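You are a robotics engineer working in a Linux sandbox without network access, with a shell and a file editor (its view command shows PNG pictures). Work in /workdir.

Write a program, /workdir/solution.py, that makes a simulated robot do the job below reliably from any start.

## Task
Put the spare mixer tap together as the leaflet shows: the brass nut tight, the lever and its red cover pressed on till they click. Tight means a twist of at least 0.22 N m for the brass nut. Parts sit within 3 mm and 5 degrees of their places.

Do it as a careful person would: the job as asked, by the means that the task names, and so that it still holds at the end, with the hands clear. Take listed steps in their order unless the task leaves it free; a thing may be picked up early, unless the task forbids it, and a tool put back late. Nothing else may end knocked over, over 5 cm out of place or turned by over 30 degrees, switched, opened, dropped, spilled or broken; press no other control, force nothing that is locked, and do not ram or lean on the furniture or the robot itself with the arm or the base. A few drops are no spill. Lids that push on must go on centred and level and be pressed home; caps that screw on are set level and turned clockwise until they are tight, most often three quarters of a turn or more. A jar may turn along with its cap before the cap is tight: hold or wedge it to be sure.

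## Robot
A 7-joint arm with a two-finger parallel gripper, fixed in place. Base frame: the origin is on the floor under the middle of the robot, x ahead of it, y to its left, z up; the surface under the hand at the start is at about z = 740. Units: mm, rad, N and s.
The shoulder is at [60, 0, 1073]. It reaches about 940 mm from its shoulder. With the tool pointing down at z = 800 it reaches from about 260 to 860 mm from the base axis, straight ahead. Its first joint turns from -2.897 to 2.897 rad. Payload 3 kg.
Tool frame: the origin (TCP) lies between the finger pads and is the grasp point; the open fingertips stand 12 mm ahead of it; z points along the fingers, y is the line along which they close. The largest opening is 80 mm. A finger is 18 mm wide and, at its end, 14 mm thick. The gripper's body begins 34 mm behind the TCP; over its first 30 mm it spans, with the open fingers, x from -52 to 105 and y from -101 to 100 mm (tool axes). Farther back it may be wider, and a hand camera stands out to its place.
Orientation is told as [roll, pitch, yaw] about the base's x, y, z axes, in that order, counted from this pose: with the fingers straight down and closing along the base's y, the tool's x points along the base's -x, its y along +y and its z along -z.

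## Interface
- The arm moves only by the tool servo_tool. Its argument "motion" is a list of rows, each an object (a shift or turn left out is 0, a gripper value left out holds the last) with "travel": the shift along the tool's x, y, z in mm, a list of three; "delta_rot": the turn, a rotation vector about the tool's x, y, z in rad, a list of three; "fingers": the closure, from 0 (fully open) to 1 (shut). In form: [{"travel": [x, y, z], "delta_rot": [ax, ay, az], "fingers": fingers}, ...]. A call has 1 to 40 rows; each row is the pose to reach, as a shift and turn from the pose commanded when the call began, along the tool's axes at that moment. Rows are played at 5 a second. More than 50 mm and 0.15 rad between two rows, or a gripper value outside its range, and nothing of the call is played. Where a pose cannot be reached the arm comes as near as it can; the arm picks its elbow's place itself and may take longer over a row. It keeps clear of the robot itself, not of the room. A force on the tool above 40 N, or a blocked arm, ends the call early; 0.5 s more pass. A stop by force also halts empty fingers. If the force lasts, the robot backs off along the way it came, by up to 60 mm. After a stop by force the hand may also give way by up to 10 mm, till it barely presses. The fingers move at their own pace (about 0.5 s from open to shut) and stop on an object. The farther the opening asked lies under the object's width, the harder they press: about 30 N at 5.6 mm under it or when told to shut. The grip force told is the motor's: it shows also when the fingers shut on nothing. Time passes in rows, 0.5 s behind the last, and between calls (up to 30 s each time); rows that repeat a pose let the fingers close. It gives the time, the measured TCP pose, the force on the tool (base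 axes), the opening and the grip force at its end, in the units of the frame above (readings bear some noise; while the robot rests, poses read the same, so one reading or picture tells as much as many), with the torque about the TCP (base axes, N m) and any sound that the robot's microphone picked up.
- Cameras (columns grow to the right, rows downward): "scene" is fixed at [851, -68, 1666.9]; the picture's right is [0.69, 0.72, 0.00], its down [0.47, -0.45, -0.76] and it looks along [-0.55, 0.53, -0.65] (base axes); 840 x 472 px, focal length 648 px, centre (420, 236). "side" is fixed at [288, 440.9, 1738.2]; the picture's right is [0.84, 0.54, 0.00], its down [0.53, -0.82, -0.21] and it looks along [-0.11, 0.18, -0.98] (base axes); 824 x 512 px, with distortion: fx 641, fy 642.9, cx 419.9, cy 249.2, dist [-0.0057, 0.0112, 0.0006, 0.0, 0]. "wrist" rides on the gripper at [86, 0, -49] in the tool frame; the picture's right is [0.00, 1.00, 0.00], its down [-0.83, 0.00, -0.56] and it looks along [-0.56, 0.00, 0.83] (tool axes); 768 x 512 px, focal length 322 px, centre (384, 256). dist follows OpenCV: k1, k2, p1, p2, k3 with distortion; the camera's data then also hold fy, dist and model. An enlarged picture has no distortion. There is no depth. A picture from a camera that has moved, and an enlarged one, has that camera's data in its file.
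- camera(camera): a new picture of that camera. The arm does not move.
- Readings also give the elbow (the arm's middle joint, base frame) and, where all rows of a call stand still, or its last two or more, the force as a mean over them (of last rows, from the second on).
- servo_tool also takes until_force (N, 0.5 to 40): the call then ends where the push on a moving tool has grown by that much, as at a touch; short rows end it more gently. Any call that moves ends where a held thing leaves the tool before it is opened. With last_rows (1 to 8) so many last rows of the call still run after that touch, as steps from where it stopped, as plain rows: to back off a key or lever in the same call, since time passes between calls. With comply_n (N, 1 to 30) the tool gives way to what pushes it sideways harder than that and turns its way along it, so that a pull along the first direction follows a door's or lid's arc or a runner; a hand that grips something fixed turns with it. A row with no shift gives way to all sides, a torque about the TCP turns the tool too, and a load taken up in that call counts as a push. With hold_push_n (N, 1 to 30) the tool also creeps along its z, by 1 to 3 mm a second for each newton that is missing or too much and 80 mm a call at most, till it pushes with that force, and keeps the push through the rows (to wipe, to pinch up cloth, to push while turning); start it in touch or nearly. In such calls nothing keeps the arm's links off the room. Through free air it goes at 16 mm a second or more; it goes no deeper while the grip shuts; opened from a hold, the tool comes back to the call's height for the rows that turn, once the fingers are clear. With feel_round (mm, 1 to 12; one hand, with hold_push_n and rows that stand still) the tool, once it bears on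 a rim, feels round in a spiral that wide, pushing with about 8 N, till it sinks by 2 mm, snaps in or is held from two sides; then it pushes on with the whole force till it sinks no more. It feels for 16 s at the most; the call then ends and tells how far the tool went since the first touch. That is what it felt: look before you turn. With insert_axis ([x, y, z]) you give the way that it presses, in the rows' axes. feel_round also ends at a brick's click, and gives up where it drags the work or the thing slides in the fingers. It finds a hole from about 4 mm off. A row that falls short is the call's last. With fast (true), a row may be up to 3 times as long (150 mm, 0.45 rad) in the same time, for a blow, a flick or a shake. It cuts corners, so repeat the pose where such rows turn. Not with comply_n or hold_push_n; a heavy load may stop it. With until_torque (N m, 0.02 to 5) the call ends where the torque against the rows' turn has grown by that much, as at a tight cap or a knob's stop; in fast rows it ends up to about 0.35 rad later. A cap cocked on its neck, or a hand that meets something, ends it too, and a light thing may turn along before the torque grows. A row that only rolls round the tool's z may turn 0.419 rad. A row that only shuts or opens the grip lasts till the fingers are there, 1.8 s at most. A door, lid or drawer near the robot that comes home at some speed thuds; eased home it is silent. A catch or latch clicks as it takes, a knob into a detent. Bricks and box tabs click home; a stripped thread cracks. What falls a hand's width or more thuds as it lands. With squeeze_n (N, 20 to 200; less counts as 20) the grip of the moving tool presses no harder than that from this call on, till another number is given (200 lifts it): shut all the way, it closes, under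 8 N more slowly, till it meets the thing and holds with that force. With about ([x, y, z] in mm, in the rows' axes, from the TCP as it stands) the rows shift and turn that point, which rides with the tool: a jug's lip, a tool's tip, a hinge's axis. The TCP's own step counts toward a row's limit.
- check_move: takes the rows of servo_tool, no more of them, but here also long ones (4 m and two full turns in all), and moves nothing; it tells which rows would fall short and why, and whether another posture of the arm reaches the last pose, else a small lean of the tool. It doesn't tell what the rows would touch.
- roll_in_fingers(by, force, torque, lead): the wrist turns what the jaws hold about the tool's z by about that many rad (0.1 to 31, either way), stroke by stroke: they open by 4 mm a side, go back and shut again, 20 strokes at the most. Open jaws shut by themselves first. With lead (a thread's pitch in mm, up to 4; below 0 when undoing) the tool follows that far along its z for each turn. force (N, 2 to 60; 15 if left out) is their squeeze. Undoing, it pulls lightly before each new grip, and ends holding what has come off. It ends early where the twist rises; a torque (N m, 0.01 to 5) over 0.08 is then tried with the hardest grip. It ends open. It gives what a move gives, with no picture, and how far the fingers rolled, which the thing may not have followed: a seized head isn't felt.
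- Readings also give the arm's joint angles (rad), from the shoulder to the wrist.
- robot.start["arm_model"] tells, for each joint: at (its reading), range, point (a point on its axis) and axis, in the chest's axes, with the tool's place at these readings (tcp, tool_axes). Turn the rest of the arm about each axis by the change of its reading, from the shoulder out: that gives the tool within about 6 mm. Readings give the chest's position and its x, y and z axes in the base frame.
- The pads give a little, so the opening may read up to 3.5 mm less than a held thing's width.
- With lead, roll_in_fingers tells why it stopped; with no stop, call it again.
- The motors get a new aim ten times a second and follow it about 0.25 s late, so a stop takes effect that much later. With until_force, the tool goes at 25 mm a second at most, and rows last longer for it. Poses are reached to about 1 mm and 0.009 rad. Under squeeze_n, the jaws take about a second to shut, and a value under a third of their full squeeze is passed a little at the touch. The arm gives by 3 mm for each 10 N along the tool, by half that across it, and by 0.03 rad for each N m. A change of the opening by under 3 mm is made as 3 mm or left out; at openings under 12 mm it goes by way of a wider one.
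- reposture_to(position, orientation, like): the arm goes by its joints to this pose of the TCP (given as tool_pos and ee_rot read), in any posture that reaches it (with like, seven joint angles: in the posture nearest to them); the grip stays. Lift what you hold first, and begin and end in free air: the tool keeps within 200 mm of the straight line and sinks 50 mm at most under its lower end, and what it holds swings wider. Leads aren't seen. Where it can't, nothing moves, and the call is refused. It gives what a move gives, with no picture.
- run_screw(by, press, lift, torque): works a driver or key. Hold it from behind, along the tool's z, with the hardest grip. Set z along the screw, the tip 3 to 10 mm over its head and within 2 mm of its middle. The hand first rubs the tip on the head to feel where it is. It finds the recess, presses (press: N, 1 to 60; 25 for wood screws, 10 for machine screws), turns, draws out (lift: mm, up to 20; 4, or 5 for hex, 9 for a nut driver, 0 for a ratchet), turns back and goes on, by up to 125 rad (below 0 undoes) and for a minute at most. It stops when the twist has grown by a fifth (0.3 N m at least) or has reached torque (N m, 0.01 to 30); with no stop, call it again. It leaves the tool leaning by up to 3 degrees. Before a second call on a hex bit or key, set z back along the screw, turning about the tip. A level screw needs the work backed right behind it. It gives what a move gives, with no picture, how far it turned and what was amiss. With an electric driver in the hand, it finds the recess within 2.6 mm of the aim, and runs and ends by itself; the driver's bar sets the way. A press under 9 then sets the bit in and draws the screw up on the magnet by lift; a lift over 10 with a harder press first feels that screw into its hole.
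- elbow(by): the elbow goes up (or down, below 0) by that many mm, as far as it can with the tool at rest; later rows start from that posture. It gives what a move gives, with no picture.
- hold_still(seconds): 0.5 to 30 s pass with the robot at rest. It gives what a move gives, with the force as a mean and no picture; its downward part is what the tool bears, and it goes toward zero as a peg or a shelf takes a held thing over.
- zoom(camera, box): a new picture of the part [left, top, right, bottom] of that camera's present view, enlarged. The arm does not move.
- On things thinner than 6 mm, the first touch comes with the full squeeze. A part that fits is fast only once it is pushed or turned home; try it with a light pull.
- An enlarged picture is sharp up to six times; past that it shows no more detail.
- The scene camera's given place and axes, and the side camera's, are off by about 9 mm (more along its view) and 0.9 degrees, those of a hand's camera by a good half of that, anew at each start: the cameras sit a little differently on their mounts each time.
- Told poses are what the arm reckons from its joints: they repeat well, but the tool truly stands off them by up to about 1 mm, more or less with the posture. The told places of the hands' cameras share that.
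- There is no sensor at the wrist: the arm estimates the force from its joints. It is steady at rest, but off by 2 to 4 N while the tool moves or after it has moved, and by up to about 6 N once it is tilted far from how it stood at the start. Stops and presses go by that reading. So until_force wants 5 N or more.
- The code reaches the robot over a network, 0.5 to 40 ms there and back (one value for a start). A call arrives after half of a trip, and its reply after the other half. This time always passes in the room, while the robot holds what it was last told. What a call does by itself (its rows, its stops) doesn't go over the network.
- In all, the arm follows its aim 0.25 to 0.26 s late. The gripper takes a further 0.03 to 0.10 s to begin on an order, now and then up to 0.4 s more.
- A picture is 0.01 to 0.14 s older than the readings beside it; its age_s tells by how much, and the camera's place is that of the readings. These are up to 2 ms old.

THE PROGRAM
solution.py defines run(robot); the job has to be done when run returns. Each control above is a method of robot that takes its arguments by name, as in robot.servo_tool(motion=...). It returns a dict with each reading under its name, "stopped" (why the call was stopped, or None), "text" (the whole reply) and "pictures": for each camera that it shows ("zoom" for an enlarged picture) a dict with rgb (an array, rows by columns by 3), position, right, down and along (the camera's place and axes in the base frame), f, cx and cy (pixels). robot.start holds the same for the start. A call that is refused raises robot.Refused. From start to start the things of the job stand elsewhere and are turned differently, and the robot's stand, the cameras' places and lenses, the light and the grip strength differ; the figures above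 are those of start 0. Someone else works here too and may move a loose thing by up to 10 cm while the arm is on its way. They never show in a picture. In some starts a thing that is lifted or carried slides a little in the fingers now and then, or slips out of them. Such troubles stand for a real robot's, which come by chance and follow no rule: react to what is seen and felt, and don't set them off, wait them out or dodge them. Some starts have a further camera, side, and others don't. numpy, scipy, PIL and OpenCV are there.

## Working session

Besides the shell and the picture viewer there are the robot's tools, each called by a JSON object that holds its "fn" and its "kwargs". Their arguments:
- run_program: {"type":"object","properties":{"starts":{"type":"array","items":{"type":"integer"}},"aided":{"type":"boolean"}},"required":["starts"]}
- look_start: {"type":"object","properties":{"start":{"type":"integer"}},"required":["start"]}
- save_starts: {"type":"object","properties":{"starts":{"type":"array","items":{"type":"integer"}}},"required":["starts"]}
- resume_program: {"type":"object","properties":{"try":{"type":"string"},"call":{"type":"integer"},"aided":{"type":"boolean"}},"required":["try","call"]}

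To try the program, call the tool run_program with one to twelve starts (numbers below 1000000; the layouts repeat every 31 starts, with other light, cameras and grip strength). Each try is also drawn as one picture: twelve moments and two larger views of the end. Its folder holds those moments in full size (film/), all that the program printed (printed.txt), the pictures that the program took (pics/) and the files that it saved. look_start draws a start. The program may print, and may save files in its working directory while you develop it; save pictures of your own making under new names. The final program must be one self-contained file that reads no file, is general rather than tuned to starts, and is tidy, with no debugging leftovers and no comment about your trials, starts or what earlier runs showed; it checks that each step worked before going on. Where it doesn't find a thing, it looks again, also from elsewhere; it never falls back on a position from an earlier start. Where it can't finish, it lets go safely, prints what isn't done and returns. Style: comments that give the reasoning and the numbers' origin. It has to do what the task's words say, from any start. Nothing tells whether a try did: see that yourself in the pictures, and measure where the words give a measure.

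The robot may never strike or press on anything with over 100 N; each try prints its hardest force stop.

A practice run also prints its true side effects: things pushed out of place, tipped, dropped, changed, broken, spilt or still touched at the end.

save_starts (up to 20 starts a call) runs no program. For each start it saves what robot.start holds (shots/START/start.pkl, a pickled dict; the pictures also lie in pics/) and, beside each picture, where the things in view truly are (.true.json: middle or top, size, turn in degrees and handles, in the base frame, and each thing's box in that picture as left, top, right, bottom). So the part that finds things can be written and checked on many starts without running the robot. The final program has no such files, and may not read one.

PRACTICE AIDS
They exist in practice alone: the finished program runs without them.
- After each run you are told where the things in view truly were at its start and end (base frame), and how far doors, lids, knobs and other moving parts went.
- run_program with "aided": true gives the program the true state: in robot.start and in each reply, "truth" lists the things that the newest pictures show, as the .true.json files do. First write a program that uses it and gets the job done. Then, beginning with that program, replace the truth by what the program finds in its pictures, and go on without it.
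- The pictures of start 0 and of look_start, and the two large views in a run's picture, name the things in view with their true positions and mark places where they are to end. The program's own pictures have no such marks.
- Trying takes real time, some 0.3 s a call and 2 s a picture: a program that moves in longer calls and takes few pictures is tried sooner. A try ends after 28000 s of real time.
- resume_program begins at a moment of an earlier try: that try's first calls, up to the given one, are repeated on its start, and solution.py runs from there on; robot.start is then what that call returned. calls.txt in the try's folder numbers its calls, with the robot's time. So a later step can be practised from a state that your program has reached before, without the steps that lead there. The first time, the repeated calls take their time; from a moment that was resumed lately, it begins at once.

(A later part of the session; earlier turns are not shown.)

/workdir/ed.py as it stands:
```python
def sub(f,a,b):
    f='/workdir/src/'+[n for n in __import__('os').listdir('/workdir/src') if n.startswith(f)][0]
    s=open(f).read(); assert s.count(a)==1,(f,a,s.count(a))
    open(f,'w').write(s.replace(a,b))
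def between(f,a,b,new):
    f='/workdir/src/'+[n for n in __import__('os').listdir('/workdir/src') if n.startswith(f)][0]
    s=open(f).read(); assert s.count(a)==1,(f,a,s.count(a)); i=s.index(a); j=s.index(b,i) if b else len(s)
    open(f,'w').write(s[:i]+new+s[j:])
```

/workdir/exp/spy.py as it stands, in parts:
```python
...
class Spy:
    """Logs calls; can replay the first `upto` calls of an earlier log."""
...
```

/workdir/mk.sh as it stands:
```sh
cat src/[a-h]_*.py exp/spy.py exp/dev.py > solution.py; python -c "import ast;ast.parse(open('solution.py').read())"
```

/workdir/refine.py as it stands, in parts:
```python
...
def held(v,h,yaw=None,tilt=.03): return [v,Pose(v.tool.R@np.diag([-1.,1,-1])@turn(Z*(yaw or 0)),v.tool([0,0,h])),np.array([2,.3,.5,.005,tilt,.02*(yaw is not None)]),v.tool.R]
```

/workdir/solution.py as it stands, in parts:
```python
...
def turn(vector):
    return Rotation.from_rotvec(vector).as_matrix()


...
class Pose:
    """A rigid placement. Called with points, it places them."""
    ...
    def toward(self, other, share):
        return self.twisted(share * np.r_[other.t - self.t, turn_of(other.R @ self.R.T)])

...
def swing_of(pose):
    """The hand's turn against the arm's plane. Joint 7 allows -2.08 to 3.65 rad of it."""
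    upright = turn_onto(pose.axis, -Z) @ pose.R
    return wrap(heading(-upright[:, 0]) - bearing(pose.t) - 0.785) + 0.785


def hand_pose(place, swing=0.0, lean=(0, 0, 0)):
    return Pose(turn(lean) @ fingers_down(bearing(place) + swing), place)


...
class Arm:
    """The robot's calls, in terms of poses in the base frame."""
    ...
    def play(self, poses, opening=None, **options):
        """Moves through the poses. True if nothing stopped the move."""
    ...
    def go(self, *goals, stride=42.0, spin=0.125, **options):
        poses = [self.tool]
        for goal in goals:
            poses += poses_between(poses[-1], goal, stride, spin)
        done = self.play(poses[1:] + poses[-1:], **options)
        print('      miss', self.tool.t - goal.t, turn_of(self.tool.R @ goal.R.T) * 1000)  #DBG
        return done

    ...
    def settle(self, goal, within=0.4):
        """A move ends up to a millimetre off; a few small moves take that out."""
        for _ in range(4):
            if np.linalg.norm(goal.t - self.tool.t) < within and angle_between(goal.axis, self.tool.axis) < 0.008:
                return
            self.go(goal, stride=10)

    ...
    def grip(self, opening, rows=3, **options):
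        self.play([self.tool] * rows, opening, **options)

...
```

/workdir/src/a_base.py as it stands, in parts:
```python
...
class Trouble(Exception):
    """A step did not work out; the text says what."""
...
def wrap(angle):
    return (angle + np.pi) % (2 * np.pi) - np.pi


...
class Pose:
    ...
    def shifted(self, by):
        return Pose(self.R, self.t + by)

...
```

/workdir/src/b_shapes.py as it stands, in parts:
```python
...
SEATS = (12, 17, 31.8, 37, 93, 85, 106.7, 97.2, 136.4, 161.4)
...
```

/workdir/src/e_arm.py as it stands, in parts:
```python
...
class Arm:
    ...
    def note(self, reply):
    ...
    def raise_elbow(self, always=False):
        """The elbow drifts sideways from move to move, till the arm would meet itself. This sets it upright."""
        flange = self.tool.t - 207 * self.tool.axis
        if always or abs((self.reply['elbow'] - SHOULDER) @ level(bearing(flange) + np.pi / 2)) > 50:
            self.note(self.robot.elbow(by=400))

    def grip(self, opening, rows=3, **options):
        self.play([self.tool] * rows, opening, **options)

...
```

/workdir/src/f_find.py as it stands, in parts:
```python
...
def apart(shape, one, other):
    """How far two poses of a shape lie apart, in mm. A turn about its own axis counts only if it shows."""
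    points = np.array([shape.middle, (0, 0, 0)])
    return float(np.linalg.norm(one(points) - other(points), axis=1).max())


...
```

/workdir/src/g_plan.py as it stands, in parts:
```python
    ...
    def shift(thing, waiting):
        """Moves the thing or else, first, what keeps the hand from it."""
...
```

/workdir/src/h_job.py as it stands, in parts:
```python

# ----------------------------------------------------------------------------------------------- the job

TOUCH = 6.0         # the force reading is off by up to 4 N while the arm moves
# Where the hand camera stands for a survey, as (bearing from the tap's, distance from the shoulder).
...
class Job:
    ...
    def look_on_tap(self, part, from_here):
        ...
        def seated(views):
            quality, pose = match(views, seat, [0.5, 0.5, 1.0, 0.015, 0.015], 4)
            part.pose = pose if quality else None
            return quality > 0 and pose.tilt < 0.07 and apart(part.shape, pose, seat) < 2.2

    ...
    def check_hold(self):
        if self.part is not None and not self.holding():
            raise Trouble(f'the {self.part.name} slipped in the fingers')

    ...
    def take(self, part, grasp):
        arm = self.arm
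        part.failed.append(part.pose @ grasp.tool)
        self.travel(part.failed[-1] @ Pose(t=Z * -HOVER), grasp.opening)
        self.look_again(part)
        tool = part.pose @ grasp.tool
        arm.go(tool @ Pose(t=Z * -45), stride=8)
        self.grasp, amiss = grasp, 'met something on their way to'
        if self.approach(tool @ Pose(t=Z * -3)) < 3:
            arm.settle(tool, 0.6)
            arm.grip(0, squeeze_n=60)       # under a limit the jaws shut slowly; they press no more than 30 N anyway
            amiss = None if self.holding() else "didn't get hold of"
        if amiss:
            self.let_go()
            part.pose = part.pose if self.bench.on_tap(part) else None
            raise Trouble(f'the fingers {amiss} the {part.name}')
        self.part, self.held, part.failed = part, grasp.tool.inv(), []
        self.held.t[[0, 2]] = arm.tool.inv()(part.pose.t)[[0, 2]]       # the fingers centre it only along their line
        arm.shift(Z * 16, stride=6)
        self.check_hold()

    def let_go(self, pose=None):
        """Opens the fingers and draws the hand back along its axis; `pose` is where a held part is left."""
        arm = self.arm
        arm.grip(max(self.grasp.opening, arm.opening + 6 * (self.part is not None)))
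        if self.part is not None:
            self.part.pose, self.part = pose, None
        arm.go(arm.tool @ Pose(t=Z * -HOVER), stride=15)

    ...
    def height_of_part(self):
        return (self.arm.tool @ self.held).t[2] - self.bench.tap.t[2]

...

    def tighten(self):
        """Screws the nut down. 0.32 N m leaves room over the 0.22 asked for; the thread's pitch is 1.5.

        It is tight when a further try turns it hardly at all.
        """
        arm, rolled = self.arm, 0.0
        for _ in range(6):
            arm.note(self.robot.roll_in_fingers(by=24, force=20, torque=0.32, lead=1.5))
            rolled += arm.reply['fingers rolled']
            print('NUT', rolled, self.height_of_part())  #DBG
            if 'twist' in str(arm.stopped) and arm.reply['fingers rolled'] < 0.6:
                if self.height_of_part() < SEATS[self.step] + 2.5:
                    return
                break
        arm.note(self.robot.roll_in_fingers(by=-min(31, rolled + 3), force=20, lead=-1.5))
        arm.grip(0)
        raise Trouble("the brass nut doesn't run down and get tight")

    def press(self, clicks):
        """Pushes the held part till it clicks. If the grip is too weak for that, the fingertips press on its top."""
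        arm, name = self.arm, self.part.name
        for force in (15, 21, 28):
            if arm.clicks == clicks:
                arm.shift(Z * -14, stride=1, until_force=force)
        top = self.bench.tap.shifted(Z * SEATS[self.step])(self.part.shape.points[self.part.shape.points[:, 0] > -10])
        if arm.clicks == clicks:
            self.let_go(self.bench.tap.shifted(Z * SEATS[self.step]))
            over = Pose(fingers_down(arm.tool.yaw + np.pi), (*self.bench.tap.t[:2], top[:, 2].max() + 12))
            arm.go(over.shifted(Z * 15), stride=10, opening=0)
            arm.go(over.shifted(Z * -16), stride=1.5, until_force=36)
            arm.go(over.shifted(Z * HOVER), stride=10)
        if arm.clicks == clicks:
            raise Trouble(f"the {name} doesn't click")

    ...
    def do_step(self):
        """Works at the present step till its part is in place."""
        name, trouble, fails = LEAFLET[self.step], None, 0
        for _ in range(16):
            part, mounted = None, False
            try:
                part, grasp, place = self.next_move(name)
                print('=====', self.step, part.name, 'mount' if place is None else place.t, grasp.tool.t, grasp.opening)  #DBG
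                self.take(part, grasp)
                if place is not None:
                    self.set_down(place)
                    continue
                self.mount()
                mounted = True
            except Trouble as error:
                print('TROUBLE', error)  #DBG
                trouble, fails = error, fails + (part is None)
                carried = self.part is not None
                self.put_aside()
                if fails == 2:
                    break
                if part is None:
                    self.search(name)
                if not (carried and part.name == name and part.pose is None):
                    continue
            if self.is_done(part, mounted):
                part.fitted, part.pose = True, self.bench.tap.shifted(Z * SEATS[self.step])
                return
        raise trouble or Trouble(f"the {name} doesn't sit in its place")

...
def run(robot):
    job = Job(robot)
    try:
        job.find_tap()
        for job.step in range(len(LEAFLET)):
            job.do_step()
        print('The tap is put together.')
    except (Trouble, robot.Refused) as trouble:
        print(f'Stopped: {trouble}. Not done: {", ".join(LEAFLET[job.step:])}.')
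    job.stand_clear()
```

```bash
cd /workdir && for s in 1 0 9 6; do echo "#### $s"; awk '/===== 6/,/===== 7/' runs/011_start$s/printed.txt | grep -E 'HELD|DOWN|roll_in|NUT|TROUBLE' | head -12 | cut -c1-330; done
```

```text
#### 1
HELD brass nut [ 0.42 -0.01  0.42] [ 0.11  0.9  -0.03] 0.83
DOWN brass nut 111.95562269245318 [-0.3  1.2 -1.7]
  [210] t451.1 roll_in_fingers by=24,force=20,torque=0.32,lead=1.5 [180.9 617.8 863.8] [0.012 0.026 -0.909] F[0.1 -0.5 -2.8] T[0.26 0.09 -0.12] w74.9/0.1 fingers rolled: 17.977 | strokes: 7
NUT 17.977 107.85746902321739
  [211] t486.6 roll_in_fingers by=24,force=20,torque=0.32,lead=1.5 [180.5 617.4 864.3] [-0.002 -0.03 1.815] F[-0.3 0.3 -1.6] T[0.18 0.02 -0.03] w75.6/0.1 fingers rolled: 3.211 | strokes: 4 | stopped: the twist at the wrist rose to the torque asked for
NUT 21.188 108.36157715244758
  [212] t503.1 roll_in_fingers by=24,force=20,torque=0.32,lead=1.5 [181.3 616.1 864.5] [-0.009 -0.023 2.016] F[0.3 1.7 -2.5] T[-0.08 0.17 -0.04] w74.5/0.2 fingers rolled: 0.785 | strokes: 2 | stopped: the twist at the wrist rose to the torque asked for
NUT 21.973 108.55942635326005
  [213] t551.5 roll_in_fingers by=24,force=20,torque=0.32,lead=1.5 [181.3 616.7 865.1] [-0.005 -0.026 2.337] F[-0.7 0.4 -1.3] T[0.08 -0.06 0.11] w74.9/0.0 fingers rolled: 6.004 | strokes: 6 | stopped: the twist at the wrist rose to the torque asked for
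NUT 27.976999999999997 109.15999447449644
  [214] t590.7 roll_in_fingers by=24,force=20,torque=0.32,lead=1.5 [180.7 617.4 867.4] [0.0 -0.019 2.316] F[1.1 0.1 -1.5] T[0.12 0.13 -0.15] w73.7/0.0 fingers rolled: 6.283 | strokes: 5 | stopped: the twist at the wrist rose to the torque asked for
NUT 34.26 111.45660039630411
#### 0
HELD brass nut [-0.16  0.02  0.08] [ 0.07  0.91 -0.  ] 0.84
DOWN brass nut 111.52054577290289 [ 3.1  2.4 -0.7]
  [206] t446.4 roll_in_fingers by=24,force=20,torque=0.32,lead=1.5 [230.0 617.1 863.5] [0.021 0.016 -0.979] F[1.6 1.4 0.1] T[0.06 0.42 -0.08] w74.6/0.1 fingers rolled: 17.977 | strokes: 7
NUT 17.977 107.1290464265295
  [207] t477.4 roll_in_fingers by=24,force=20,torque=0.32,lead=1.5 [227.7 617.1 865.8] [0.017 -0.012 0.021] F[3.2 1.0 -1.2] T[0.01 0.47 -0.14] w74.8/0.2 fingers rolled: 2.915 | strokes: 3 | stopped: the twist at the wrist rose to the torque asked for
NUT 20.892 109.42075956204383
  [208] t489.9 roll_in_fingers by=24,force=20,torque=0.32,lead=1.5 [227.9 617.2 865.7] [0.005 -0.016 0.021] F[2.1 -0.1 -1.6] T[0.17 0.4 -0.05] w74.0/0.1 fingers rolled: 0.0 | strokes: 2 | stopped: the twist at the wrist rose to the torque asked for
NUT 20.892 109.31999445541851
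  [209] t552.2 roll_in_fingers by=-23.892,force=20,lead=-1.5 [230.0 617.7 870.5] [0.004 0.007 -1.192] F[2.4 0.6 -0.9] T[0.12 0.52 -0.06] w73.6/0.0 fingers rolled: -14.504 | strokes: 6
TROUBLE the brass nut doesn't run down and get tight
TROUBLE the hand met something on its way
TROUBLE the hand met something on its way
#### 9
HELD brass nut [0.48 0.1  0.16] [0.06 0.5  0.  ] 0.88
DOWN brass nut 111.45613575351058 [-1.3  1.3 -0.4]
  [198] t426.4 roll_in_fingers by=24,force=20,torque=0.32,lead=1.5 [229.6 618.5 862.9] [0.0 -0.004 -0.999] F[-0.5 2.1 -2.6] T[-0.13 -0.04 0.14] w74.6/0.0 fingers rolled: 17.977 | strokes: 7
NUT 17.977 107.15723125257489
  [199] t462.9 roll_in_fingers by=24,force=20,torque=0.32,lead=1.5 [231.0 617.2 862.3] [-0.003 -0.007 2.322] F[-0.5 2.0 -1.1] T[-0.02 0.11 0.17] w75.5/0.1 fingers rolled: 3.648 | strokes: 4 | stopped: the twist at the wrist rose to the torque asked for
NUT 21.625 106.55687155775547
  [200] t486.3 roll_in_fingers by=24,force=20,torque=0.32,lead=1.5 [230.0 618.2 862.4] [0.002 -0.005 1.127] F[-1.1 1.2 -0.4] T[0.02 -0.26 0.26] w74.4/0.1 fingers rolled: 1.047 | strokes: 4 | stopped: the twist at the wrist rose to the torque asked for
NUT 22.672 106.6570040500651
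  [201] t504.3 roll_in_fingers by=24,force=20,torque=0.32,lead=1.5 [229.0 619.3 862.5] [0.003 0.0 -0.428] F[0.0 1.6 -2.4] T[-0.09 -0.06 0.09] w74.1/0.0 fingers rolled: 1.466 | strokes: 3 | stopped: the twist at the wrist rose to the torque asked for
NUT 24.138 106.75813714708795
  [202] t527.9 roll_in_fingers by=24,force=20,torque=0.32,lead=1.5 [229.8 618.7 862.9] [0.0 -0.003 1.569] F[-0.3 2.7 -0.9] T[-0.17 -0.05 0.14] w74.1/0.0 fingers rolled: 0.593 | strokes: 3 | stopped: the twist at the wrist rose to the torque asked for
NUT 24.731 107.15744041667028
#### 6
TROUBLE the brass nut isn't where it was
HELD brass nut [ 0.59  0.06 -0.39] [-0.01  0.42 -0.  ] 0.88
DOWN brass nut 111.33091189188178 [-2.  -0.3 -0.3]
  [203] t443.2 roll_in_fingers by=24,force=20,torque=0.32,lead=1.5 [229.8 618.3 862.6] [-0.002 -0.007 -0.983] F[-1.6 -1.4 -1.8] T[0.25 -0.2 0.04] w74.6/0.0 fingers rolled: 17.977 | strokes: 7
NUT 17.977 106.32884929115835
  [204] t478.8 roll_in_fingers by=24,force=20,torque=0.32,lead=1.5 [230.4 617.3 863.8] [-0.002 0.0 2.177] F[-0.4 -0.2 -2.1] T[0.14 0.12 0.04] w74.9/0.0 fingers rolled: 3.142 | strokes: 4 | stopped: the twist at the wrist rose to the torque asked for
NUT 21.119 107.5309118918816
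  [205] t491.3 roll_in_fingers by=24,force=20,torque=0.32,lead=1.5 [230.6 617.1 863.7] [-0.002 0.0 2.189] F[-1.4 -1.8 -1.7] T[0.27 -0.17 0.1] w73.9/0.1 fingers rolled: 0.0 | strokes: 2 | stopped: the twist at the wrist rose to the torque asked for
NUT 21.119 107.43091189188169
```

```bash
cd /workdir && for s in 1 0 9 6; do echo "#### $s"; awk '/===== 6/{exit} {print}' runs/011_start$s/printed.txt | grep -E '=====|AGAIN|HELD|DOWN|SEAT|TROUBLE|TAP' | cut -c1-130 | awk '{printf "%s\n",$0}' | grep -vE '^(AGAIN|HELD|DOWN).* (0\.[789][0-9]?|0\.[789][0-9]? [0-9.]+)$' | grep -v DOWN; done
```

```text
#### 1
TAP [180.62 618.57 739.67] -0.002498256186421142 0.7396638244206326 [ 5.3   1.62 -6.34]
===== 0 base seal mount [-23.7   -3.12  14.  ] 25
SEAT base seal 1 [-0.3   0.62 -0.  ] [-0.12  0.04  0.  ] 0.76 0.9868420958518982
===== 1 plinth ring mount [ 0.   0.  14.5] 74.5
SEAT plinth ring 1 [0.44 0.22 0.41] [ 0.51 -0.19  0.  ] 0.9 0.6111843585968018
===== 2 slip ring mount [0.  0.  9.5] 72.2
SEAT slip ring 1 [ 0.4  -0.45  0.64] [-0.46  0.1  -0.  ] 0.81 0.31241127848625183
===== 3 spout [ -8.85 419.57 767.47] [-65.41  -4.96  43.68] 35.6
AGAIN spout [-138.08  618.27  766.6 ] [-0.26 -1.22  1.01] [0.03 0.01 0.  ] 0.47 0.9518706202507019
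===== 3 spout [-176.33  406.35  746.66] [-0.18 -1.4  60.49] 71
AGAIN spout [ -9.08 419.61 767.16] [-0.45 -0.17  1.12] [-0.01 -0.03 -0.01] 0.5 0.9336751103401184
===== 3 brass nut [214.52 433.27 740.  ] [ 0. -0. 13.] 65.7
===== 3 red cover [383.6 432.3 740. ] [ 0.1   0.37 14.06] 33.8
===== 3 spout mount [ 0.  0. 48.] 71
AGAIN spout [-175.44  406.59  748.02] [1.22 0.08 1.36] [-0.    0.01  0.03] 0.63 0.9732211828231812
HELD spout [ 0.4  -0.17 -1.41] [-0.26  2.79 -1.06] 0.27
HELD spout [ 7.75 -0.05  0.9 ] [-0.2  10.73 -3.04] 0.65
SEAT spout 1 [-0.01 -0.41  0.77] [ 0.22 -1.55  0.3 ] 0.47 0.8327894806861877
===== 4 slip ring mount [0.  0.  9.5] 72.2
SEAT slip ring 1 [-0.2   0.38  0.44] [-0.89 -1.36  0.  ] 0.83 0.13310182094573975
===== 5 cartridge mount [ 0.  0. 48.] 39.1
SEAT cartridge 1 [-0.01  0.03  0.52] [-0.29 -0.01  0.  ] 0.69 0.4929051101207733
#### 0
TAP [230.98 618.15 739.55] 0.003493395826637521 0.7763176535326723 [-1.99  0.26  5.88]
===== 0 spout [429.15 471.46 746.66] [-0.38 -0.05 41.06] 71
AGAIN spout [212.89 739.16 745.52] [-0.17 -0.33  1.19] [0.02 0.   0.01] 0.65 0.8203482031822205
===== 0 base seal mount [-23.9   0.   14. ] 25
SEAT base seal 1 [ 0.41  0.13 -0.24] [-0.12 -0.02 -0.  ] 0.8 0.9763358235359192
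===== 1 plinth ring mount [ 0.   0.  14.5] 74.5
SEAT plinth ring 1 [0.37 0.29 0.17] [ 0.55 -0.24  0.  ] 0.89 0.6161805391311646
===== 2 slip ring mount [0.  0.  9.5] 72.2
SEAT slip ring 1 [-0.18 -0.67  0.09] [-0.38  0.04  0.  ] 0.81 0.3968812823295593
===== 3 red cover [569.13 387.8  740.  ] [-0. -0. 13.] 33.8
===== 3 lever [130.37 384.81 740.  ] [-0.13 -1.01 40.53] 23.6
AGAIN lever [331.35 800.14 739.81] [ 2.18  1.92 -0.19] [-0. -0.  0.] 0.65 0.92928546667099
===== 3 cartridge [377.91 555.45 740.  ] [ 0.39  0.   48.06] 39.1
===== 3 spout mount [ 0.  0. 48.] 71
AGAIN spout [429.31 471.82 747.64] [0.45 0.73 0.98] [ 0.01 -0.01 -0.01] 0.67 0.9789807200431824
SEAT spout 1 [0.02 0.09 0.12] [-0.05 -1.8  -0.17] 0.6 0.8170450329780579
SEAT spout 2 [0.07 0.3  0.09] [ 0.23 -0.87 -0.3 ] 0.57 0.8164675235748291
===== 4 slip ring mount [0.  0.  9.5] 72.2
SEAT slip ring 1 [-0.12 -0.07  0.17] [-0.51 -1.44  0.  ] 0.8 0.58226078748703
===== 5 cartridge mount [ 0.  0. 48.] 39.1
SEAT cartridge 1 [-0.13  0.05  0.44] [-0.37 -0.22  0.  ] 0.71 0.7917696237564087
#### 9
TAP [231.28 619.49 739.48] 0.0066239828149552305 0.7611533766788605 [-0.34  0.4  12.83]
===== 0 base seal mount [  6.19 -23.09  14.  ] 25
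SEAT base seal 1 [ 0.25 -0.16 -0.28] [-0.01 -0.07  0.  ] 0.78 0.9995588064193726
===== 1 plinth ring [385.26 455.86 740.18] [-0.19  0.71 14.24] 74.5
===== 1 plinth ring mount [ 0.   0.  14.5] 74.5
SEAT plinth ring 1 [-0.   -0.06 -0.04] [ 0.81 -0.41 -0.  ] 0.91 0.6418632864952087
===== 2 slip ring mount [ 0.   0.  12.8] 72.2
SEAT slip ring 1 [ 0.02 -0.7   0.2 ] [-0.27  0.03 -0.  ] 0.82 0.34182485938072205
===== 3 dome cover [385.26 455.86 740.  ] [ 0.24  0.31 21.06] 73.4
AGAIN dome cover [259.04 766.34 739.84] [ 1.63 -1.05 -0.16] [ 0.  0. -0.] 0.69 0.9760302901268005
===== 3 red cover [549.06 412.82 740.  ] [-0.71 -1.22 16.49] 33.8
===== 3 spout mount [ 0.  0. 48.] 71
SEAT spout 1 [-0.22  0.11  0.57] [ 0.33 -1.65 -0.02] 0.62 0.8058741092681885
===== 4 slip ring mount [ 0.   0.  12.8] 72.2
SEAT slip ring 1 [-0.21 -0.07  0.08] [-0.51 -1.09  0.  ] 0.83 0.3415282666683197
===== 5 cartridge mount [ 0.  0. 48.] 39.1
SEAT cartridge 1 [ 0.1  -0.12  0.29] [-0.11 -0.11  0.  ] 0.72 0.7086448669433594
#### 6
TAP [230.67 618.95 740.49] -0.002794992816906986 0.795684680944343 [ 0.48 -0.77 -2.  ]
===== 0 base seal mount [-23.9   0.   14. ] 25
SEAT base seal 1 [0.18 0.96 0.02] [-0.03  0.09  0.  ] 0.83 0.9620253443717957
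===== 1 spout [ 94.73 431.9  746.66] [-0.64  0.37 41.24] 71
===== 1 plinth ring mount [ 0.   0.  14.5] 74.5
SEAT plinth ring 1 [ 0.15  0.22 -0.09] [ 0.59 -0.24 -0.  ] 0.91 0.6250230073928833
===== 2 slip ring mount [0.  0.  9.5] 72.2
SEAT slip ring 1 [0.   0.42 0.32] [-0.2   0.03  0.  ] 0.64 0.24268659949302673
===== 3 cartridge [477.26 431.14 740.  ] [ 0.37  0.1  48.06] 39.1
===== 3 red cover [587.59 362.29 740.  ] [ 0.29  0.17 15.43] 33.8
===== 3 spout mount [ 0.  0. 48.] 71
AGAIN spout [ 95.52 431.24 748.58] [ 1.   -0.36  1.92] [0.01 0.01 0.01] 0.61 0.9807678461074829
SEAT spout 1 [-0.03 -0.03  0.53] [-0.01 -1.63 -0.36] 0.55 0.8018972277641296
===== 4 slip ring mount [0.  0.  9.5] 72.2
SEAT slip ring 1 [0.37 0.15 0.38] [-0.21 -1.37 -0.  ] 0.79 0.5417481064796448
===== 5 cartridge mount [ 0.  0. 48.] 39.1
SEAT cartridge 1 [0.26 0.03 0.49] [-0.11  0.22  0.  ] 0.71 0.763480007648468
```

```bash
cd /workdir && awk '/===== 6/,/===== 7/' runs/011_start6/printed.txt | grep -E '=====|AGAIN|FOUND|TROUBLE' | cut -c1-200; grep roll_in runs/010_start8/printed.txt | cut -c1-260; for s in 0 1 6 9; do grep -m1 -A1 'squeeze_n=60' runs/011_start$s/printed.txt | head -1 | cut -c1-150;  awk '/===== 6/,/===== 7/' runs/011_start$s/printed.txt | grep -m1 squeeze_n | cut -c1-150; done; cat exp/xlib.py | head -50; grep -h roll_in runs/00[3-8]*/printed.txt | cut -c1-280
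```

```text
===== 6 brass nut mount [ 0.  0. 16.] 65.7
AGAIN brass nut [221.84 726.73 739.99] [ 6.81 -2.01 -0.01] [-0.  0. -0.] 0.06 0.03889503702521324
TROUBLE the brass nut isn't where it was
FOUND dome cover False (np.float64(1.05), array([329.73, 371.86, 739.54]), 0.0)
FOUND lever False (np.float64(1.12), array([473.57, 593.5 , 740.08]), 0.0)
FOUND brass nut False (np.float64(1.15), array([284.11, 734.98, 739.7 ]), 0.0)
FOUND red cover False (np.float64(1.16), array([588.56, 361.89, 739.78]), 0.0)
===== 6 brass nut mount [ 0.  0. 16.] 65.7
AGAIN brass nut [283.33 734.17 740.04] [-0.78 -0.81  0.04] [-0.  0.  0.] 0.89 0.9841154217720032
===== 7 dome cover mount [ 0.  0. 26.] 73.4
  [163] t339.2 roll_in_fingers by=24,force=20,torque=0.3,lead=1.5 [179.7 668.3 862.3] [-0.002 -0.002 -0.707] F[0.6 -0.1 2.0] T[-0.1 0.08 -0.11] w74.5/0.1 fingers rolled: 17.802 | strokes: 7
  [164] t387.9 roll_in_fingers by=24,force=20,torque=0.3,lead=1.5 [179.1 666.9 862.7] [0.002 -0.007 -1.967] F[0.7 0.2 1.0] T[-0.18 0.02 -0.03] w74.8/0.1 fingers rolled: 4.189 | strokes: 6 | stopped: the twist at the wrist rose to the torque asked for
  [28] t69.2 3 squeeze_n=60 [212.4 729.4 786.1] [-0.002 0.073 -1.567] F[0.3 1.2 0.6] T[0.06 0.17 -0.03] w54.2/30.1 
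  [193] t363.9 3 squeeze_n=60 [212.4 482.3 756.5] [-0.002 -0.003 1.305] F[2.3 0.1 -0.7] T[0.17 0.52 -0.09] w49.4/29.8 
  [27] t67.3 3 squeeze_n=60 [1.6 576.8 774.3] [-0.003 -0.004 1.695] F[-0.3 1.2 -0.8] T[0.16 0.11 0.1] w7.6/28.8 
  [197] t367.7 3 squeeze_n=60 [215.2 433.0 756.0] [0.0 -0.002 1.232] F[0.2 1.2 -2.5] T[-0.07 0.06 0.13] w49.4/28.9 
  [27] t64.8 3 squeeze_n=60 [58.1 576.6 774.2] [0.004 0.007 1.566] F[-1.0 0.5 -0.5] T[0.09 -0.28 0.05] w7.3/41.1 
  [191] t361.1 3 squeeze_n=60 [282.5 733.9 756.2] [0.0 -0.005 1.829] F[-0.4 -0.2 -1.1] T[0.13 0.03 0.06] w49.2/41.4 
  [27] t62.3 3 squeeze_n=60 [31.0 517.3 774.1] [0.007 0.0 -2.871] F[-0.4 1.7 -1.8] T[-0.08 -0.32 0.24] w7.5/29.2 
  [185] t343.9 3 squeeze_n=60 [200.6 472.5 756.0] [-0.002 -0.002 1.323] F[0.6 -0.7 -1.4] T[0.02 0.14 0.21] w49.5/29.2 
import numpy as np, cv2, pickle, time
from scipy.spatial.transform import Rotation as Rot
R0=np.diag([-1.,1,-1])
def rpy(r): return Rot.from_euler('xyz',r).as_matrix()@R0
def down(yaw,pitch=0,roll=0): return rpy([roll,pitch,yaw])
class X:
    def __init__(s,robot):
        s.r=robot; s.log=[]; s.n=0; s.take(robot.start)
    def take(s,r):
        s.last=r
        if 'tool_pos' in r:
            s.p=np.array(r['tool_pos'],float); s.R=rpy(r['ee_rot']); s.q=r['joint angles']
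        return r
    def rows(s,p,R,step=40,rstep=0.13,hold=1,fingers=None):
        d=s.R.T@(np.array(p,float)-s.p); w=Rot.from_matrix(s.R.T@R).as_rotvec()
        n=int(max(1,np.ceil(np.linalg.norm(d)/step),np.ceil(np.linalg.norm(w)/rstep)))
        rows=[dict(travel=(d*k/n).tolist(),delta_rot=(w*k/n).tolist()) for k in list(range(1,n+1))+[n]*hold]
        if fingers is not None:
            for x in rows: x['fingers']=fingers
        return rows
    def go(s,p,R=None,step=40,rstep=0.13,hold=1,fingers=None,**k):
        R=s.R if R is None else R
        r=s.take(s.r.servo_tool(motion=s.rows(p,R,step,rstep,hold,fingers),**k))
        print('go',np.round(p,1),'->',r['tool_pos'],r['ee_rot'],'F',r['wrist_force'],'T',r['wrist_torque'],'w',r['gripper_width'],r['gripper_force'],'stop',r['stopped'],'q',r['joint angles'],list(r.get('pictures',{})),[l for l in r['text'].split('\n') if 'sound' in l or 'heard' in l])
        return r
    def grip(s,f,n=3,**k):
        r=s.take(s.r.servo_tool(motion=[dict(fingers=f)]*n,**k))
        print('grip',f,r['gripper_width'],r['gripper_force'],r['wrist_force'],r['stopped']);return r
    def pic(s,box=None,cam='wrist',tag=''):
        r=s.r.camera(camera=cam) if box is None else s.r.zoom(camera=cam,box=[int(b) for b in box])
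        pic=r['pictures'][cam if box is None else 'zoom']
        d=dict(pic); d.update(tag=tag,p=s.p.copy(),R=s.R.copy(),truth=r.get('truth'),cam=cam,w=s.last.get('gripper_width'))
        s.log.append(d); return d
    def campose(s):
        c=np.array([86,0,-49.]); A=np.array([[0,1,0],[-.8264,0,-.563],[-.563,0,.8264]])
        return s.p+s.R@c, A@s.R.T
    def zoomat(s,P,rad,tag=''):
        c,A=s.campose(); v=A@(np.array(P)-c); u=384+322*v[0]/v[2]; w=256+322*v[1]/v[2]
        h=max(322*rad/v[2],43); h=min(h,255)
        u=np.clip(u,1.5*h,768-1.5*h); w=np.clip(w,h,512-h)
        return s.pic([u-1.5*h,w-h,u+1.5*h,w+h],tag=tag)
    def lookat(s,P,yaw,dist,pitch=0,off=0):
        R=down(yaw,pitch); a=R@np.array([-np.sin(.598+off),0,np.cos(.598+off)])
        s.go(np.array(P)-a*dist-R@np.array([86,0,-49.]),R,hold=2)
    def save(s): pickle.dump(s.log,open('log.pkl','wb'))
  [149] t289.7 roll_in_fingers by=14,force=20,torque=0.3,lead=1.5 [617.7 -129.7 864.1] [-0.011 -0.012 -0.187] F[0.8 -1.0 -0.6] T[0.11 0.02 0.04] w74.3/0.2 fingers rolled: 13.998 | strokes: 6
  [151] t326.8 roll_in_fingers by=14,force=20,torque=0.3,lead=1.5 [618.3 -129.7 862.8] [-0.016 0.0 0.592] F[-0.1 0.5 -1.3] T[0.1 -0.13 0.04] w75.0/0.0 fingers rolled: 5.096 | strokes: 5 | stopped: the twist at the wrist rose to the torque asked for
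```

```bash
cd /workdir && cat > exp/e8.py <<'E'

def run(robot):
    spy = Spy(robot); spy.quiet = True
    arm = Arm(spy)
    def nut():
        r = spy.zoom(camera='wrist', box=[200, 200, 568, 445])
        t = [t for t in r['truth'] if 'nut' in t['name']]
        return t
    print(nut())
    def yaw():
        t = nut(); return (t[0].get('turn', t[0].get('yaw')), t[0].get('middle', t[0].get('centre'))) if t else None
    print('tool', arm.tool.t, swing_of(arm.tool), arm.reply['joint angles'])
    c = np.array([180.6, 618.0, arm.tool.t[2]])
    arm.go(hand_pose(c, 3.2)); arm.settle(hand_pose(c, 3.2))
    arm.grip(0, squeeze_n=200)
    print('gripped', arm.reply['gripper_force'], arm.reply['wrist_torque'], yaw())
    t0 = arm.tool
    for k in range(1, 19):
        g = Pose(turn(-Z * 0.25 * k) @ t0.R, t0.t - Z * 1.5 * min(.25 * k, 1.5) / 6.283)
        arm.play([arm.tool.toward(g, .5), g, g, g])
        print(k, 'turned %.2f' % (swing_of(t0) - swing_of(arm.tool)), arm.reply['wrist_torque'], arm.force, arm.reply['gripper_force'], arm.opening, yaw(), arm.reply.get('heard'), arm.stopped)
    arm.grip(70); print('open', arm.reply['wrist_torque'], yaw())
E
cat src/[a-h]_*.py exp/spy.py exp/e8.py > solution.py; sed -n 208,212p runs/011_start1/calls.txt
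```

```text
208 384.2 s servo_tool
209 385.6 s servo_tool
210 451.1 s roll_in_fingers
211 486.6 s roll_in_fingers
212 503.1 s roll_in_fingers
```

{"fn": "resume_program", "kwargs": {"try": "011_start1", "call": 210, "aided": true}}

```text
start 1: the program ran to its end; ended at 494 s after 47 calls; force stops 0; side effects: none; picture: runs/012_start1/film.png
truly, at the start (base frame, mm): base seal middle [25.0, 580.0, 762.0], turned 5.0 degrees; plinth ring middle [135.0, 499.0, 747.0], turned -152.0 degrees; slip ring middle [17.0, 670.0, 762.0], turned 5.0 degrees; swivel spout middle [-139.0, 532.0, 760.0], turned 121.0 degrees; slip ring middle [9.0, 759.0, 762.0], turned 5.0 degrees; tap cartridge middle [433.0, 586.0, 774.0], turned 60.0 degrees; dome cover middle [276.0, 702.0, 758.0], turned 78.0 degrees; brass nut middle [158.0, 723.0, 748.0], turned -100.0 degrees; spare tap lever middle [405.0, 734.0, 758.0], turned -143.0 degrees; screw cover middle [230.0, 783.0, 746.0], turned 113.0 degrees
truly, at the end (base frame, mm): base seal middle [180.0, 618.0, 754.0], turned -24.0 degrees; plinth ring middle [181.0, 618.0, 764.0], turned -155.0 degrees; slip ring middle [181.0, 618.0, 774.0], turned -13.0 degrees; swivel spout middle [106.0, 618.0, 819.0], turned 0.0 degrees; slip ring middle [180.0, 618.0, 835.0], turned -14.0 degrees; tap cartridge middle [181.0, 617.0, 859.0], turned 80.0 degrees; dome cover middle [276.0, 702.0, 758.0], turned 78.0 degrees; brass nut middle [180.0, 618.0, 855.0], turned -123.0 degrees; spare tap lever middle [405.0, 734.0, 758.0], turned -143.0 degrees; screw cover middle [383.0, 431.0, 746.0], turned 88.0 degrees; tap parts board middle [-28.0, 666.0, 766.0], turned 5.0 degrees; tap leaflet middle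 [195.0, 933.0, 873.0], turned 0.0 degrees; rail knob middle [-208.0, 569.0, 752.0], turned 0.0 degrees; cutlery pot middle [-225.0, 673.0, 787.0], turned 0.0 degrees
[{'name': 'brass nut', 'centre': [180.0, 618.0, 856.0], 'size': [50.0, 50.0, 17.0], 'yaw': -52.0, 'tilt': 0, 'foot_top_z': [847.0, 864.0]}]
tool [180.9 617.9 863.7] -2.286730688078809 [1.747, 0.546, -0.389, 1.925, 0.326, 0.702, 2.072]
      miss [-0.5 -0.2 -0.5] [ -0.42  -2.97 -10.89]
      miss [-0.5 -0.2  0. ] [-0.26 -1.98  5.11]
      miss [0.5 0.3 0.1] [-4.95  0.67 -1.89]
      miss [0.8 0.3 0.3] [-4.95  0.67 -1.89]
      miss [-0.8 -0.4  0.3] [ 7.61  4.01 -1.87]
gripped 29.0 [0.13, 0.18, -0.13] (-52.0, [180.0, 618.0, 856.0])
1 turned 0.25 [0.14, 0.04, -0.01] [ 2.5 -1.3 -2.1] 29.0 49.4 (-67.0, [180.0, 618.0, 856.0]) None None
2 turned 0.50 [0.05, -0.11, 0.12] [ 0.5  0.5 -1.3] 29.0 49.4 (-81.0, [180.0, 618.0, 856.0]) None None
3 turned 0.75 [-0.13, -0.09, -0.06] [ 0.3  1.2 -1.6] 28.6 49.4 (-95.0, [180.0, 618.0, 855.0]) None None
4 turned 1.00 [-0.09, -0.02, -0.01] [-0.5 -0.7 -0.5] 28.6 49.4 (-110.0, [180.0, 618.0, 855.0]) None None
5 turned 1.25 [-0.15, 0.02, 0.37] [ 0.1 -0.7  1. ] 28.2 49.0 (-116.0, [180.0, 618.0, 855.0]) None None
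6 turned 1.50 [0.52, 0.07, 0.32] [-1.1  0.3 -0.7] 29.4 49.4 (-118.0, [180.0, 618.0, 855.0]) None None
7 turned 1.74 [-0.36, 0.27, 0.32] [ 0.3  0.9 -0.2] 27.4 48.6 (-118.0, [180.0, 618.0, 855.0]) None None
8 turned 2.00 [0.33, 0.01, -0.09] [ 0.6  2.1 -1.7] 28.7 49.8 (-123.0, [180.0, 618.0, 855.0]) None None
9 turned 2.24 [-0.08, 0.27, 0.25] [ 0.5  1.7 -1.6] 27.4 48.6 (-123.0, [180.0, 618.0, 855.0]) None None
10 turned 2.51 [0.0, -0.11, 0.27] [ 1.3  2.3 -1.8] 28.9 49.4 (-123.0, [180.0, 618.0, 855.0]) None None
11 turned 2.74 [0.14, -0.1, 0.27] [ 0.3  1.2 -2.2] 28.5 49.0 (-123.0, [180.0, 618.0, 855.0]) None None
12 turned 3.00 [-0.18, 0.17, 0.3] [ 2.6  0.4 -1.3] 27.8 49.0 (-123.0, [180.0, 618.0, 855.0]) None None
13 turned 3.25 [0.11, 0.22, 0.16] [ 3.   0.9 -0.5] 28.8 49.0 (-123.0, [180.0, 618.0, 855.0]) None None
14 turned 3.50 [0.09, 0.15, 0.23] [ 3.  -0.5 -1.1] 29.4 49.4 (-123.0, [180.0, 618.0, 855.0]) None None
15 turned 3.76 [0.14, 0.11, -0.2] [ 3.4 -1.5 -0.8] 28.3 49.0 (-123.0, [180.0, 618.0, 855.0]) None None
16 turned 3.99 [0.33, 0.17, 0.28] [ 2.5 -3.1 -2. ] 28.2 49.4 (-123.0, [180.0, 618.0, 855.0]) None None
17 turned 4.25 [0.35, 0.08, 0.23] [ 0.6 -2.6 -1.5] 28.9 49.0 (-123.0, [180.0, 618.0, 855.0]) None None
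18 turned 4.50 [0.22, -0.15, -0.01] [ 0.6 -5.9 -0.5] 29.2 49.0 (-123.0, [180.0, 618.0, 855.0]) None None
open [0.22, -0.06, 0.02] (-123.0, [180.0, 618.0, 855.0])
```

```bash
cd /workdir && python - <<'E'
from ed import *
sub('e','''    def grip(self, opening''','''    def roll(self, by, spin=0.13, **options):
        """Turns the hand about the vertical; clockwise, seen from above, is below 0."""
        angles = np.linspace(0, by, int(abs(by) / spin) + 2)[1:]
        self.play([Pose(turn(Z * a) @ self.tool.R, self.tool.t) for a in np.r_[angles, by]], **options)

    def grip(self, opening''')
between('h','    def tighten(self):','    def press(self','''    def centre_on_nut(self, height):
        """Opens the fingers, turns joint 7 back to the middle of its range and stands the hand true over the post."""
        arm = self.arm
        arm.grip(self.grasp.opening)
        arm.roll(arm.reply['joint angles'][6] + 0.785)
        arm.raise_elbow()
        arm.settle(hand_pose(self.bench.tap.t + Z * (height + self.part.recipe.heights[0]), swing_of(arm.tool)), 0.6)

    def twist_nut(self):
        """One stroke with the hardest grip. Gives the twist that the nut held against it.

        The torque reading drifts, but not at rest, so it is read before and after the fingers open.
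        """
        arm = self.arm
        self.centre_on_nut(SEATS[self.step])
        arm.grip(0, squeeze_n=200)
        arm.roll(-0.7, spin=0.06, until_torque=0.5)
        loaded = arm.reply['wrist_torque'][2]
        arm.grip(self.grasp.opening)
        print('TWIST', loaded - arm.reply['wrist_torque'][2])  #DBG
        return loaded - arm.reply['wrist_torque'][2]

    def tighten(self):
        """Screws the nut down its three turns of 1.5 pitch, and proves the twist with some room over 0.22 N m."""
        arm, rolled, stiff = self.arm, 0.0, False
        if np.linalg.norm(self.held.t[:2]) > 1.2:
            self.centre_on_nut(self.height_of_part())
        while rolled < 30 and not stiff:
            arm.note(self.robot.roll_in_fingers(by=max(4, 18 - rolled), force=20, torque=0.3, lead=1.5))
            rolled += max(1, arm.reply['fingers rolled'])
            stiff = 'twist' in str(arm.stopped)
            if stiff and rolled < 10:       # it sits askew on the thread
                arm.note(self.robot.roll_in_fingers(by=-rolled - 3, force=20, lead=-1.5))
                self.centre_on_nut(self.height_of_part())
                self.let_go()
                raise Trouble('the brass nut jams on its thread')
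            self.centre_on_nut(SEATS[self.step] + max(0, 18 - rolled) * 1.5 / (2 * np.pi))
        # The fingers slip at about 0.3 N m, so a stroke may end with less; then the stop at 0.3 stands as proof.
        if not any(self.twist_nut() > 0.25 for _ in range(4)) and not stiff:
            self.let_go(self.bench.tap.shifted(Z * SEATS[self.step]))
            raise Stuck("the brass nut doesn't get tight")

''')
sub('h','''            raise Trouble(f"the {name} doesn't click")''','''            raise Stuck(f"the {name} doesn't click")''')
sub('h',"return quality > 0 and pose.tilt < 0.07 and apart(part.shape, pose, seat) < 2.2",
"turned = 0 if part.round else abs(wrap(pose.yaw - seat.yaw))        # 0.04 moves the spout's middle by 3\n            return quality > 0 and pose.tilt < 0.07 and turned < 0.028 and np.linalg.norm(pose.t - seat.t) < 2.2")
sub('h','''        arm.shift(Z * 16, stride=6)
        self.check_hold()
''','''        arm.shift(Z * 16, stride=5, until_force=20)
        self.check_hold()
        if arm.stopped:
            self.let_go(part.pose)
            raise Trouble(f"the {part.name} doesn't come free")
''')
sub('a','''

# ------------------------------------------------------------------------------------------''','''

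class Stuck(Exception):
    """A step did not work out, and trying it again would do no good."""


# ------------------------------------------------------------------------------------------''')
sub('h',"except (Trouble, robot.Refused) as trouble:","except (Trouble, Stuck, robot.Refused) as trouble:")
sub('h','''                trouble, fails = error, fails + (part is None)
''','''                trouble, fails = error, fails + (3 if part is None else 1)      # to find no way twice ends it
''')
sub('h',"if fails == 2:","if fails > 7:")
E
sh mk.sh; sed -n '/def do_step/,/def stand_clear/p' src/h_job.py
```

```text
    def do_step(self):
        """Works at the present step till its part is in place."""
        name, trouble, fails = LEAFLET[self.step], None, 0
        for _ in range(16):
            part, mounted = None, False
            try:
                part, grasp, place = self.next_move(name)
                print('=====', self.step, part.name, 'mount' if place is None else place.t, grasp.tool.t, grasp.opening)  #DBG
                self.take(part, grasp)
                if place is not None:
                    self.set_down(place)
                    continue
                self.mount()
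                mounted = True
            except Trouble as error:
                print('TROUBLE', error)  #DBG
                trouble, fails = error, fails + (3 if part is None else 1)      # to find no way twice ends it
                carried = self.part is not None
                self.put_aside()
                if fails > 7:
                    break
                if part is None:
                    self.search(name)
                if not (carried and part.name == name and part.pose is None):
                    continue
            if self.is_done(part, mounted):
                part.fitted, part.pose = True, self.bench.tap.shifted(Z * SEATS[self.step])
                return
        raise trouble or Trouble(f"the {name} doesn't sit in its place")

    def stand_clear(self):
```

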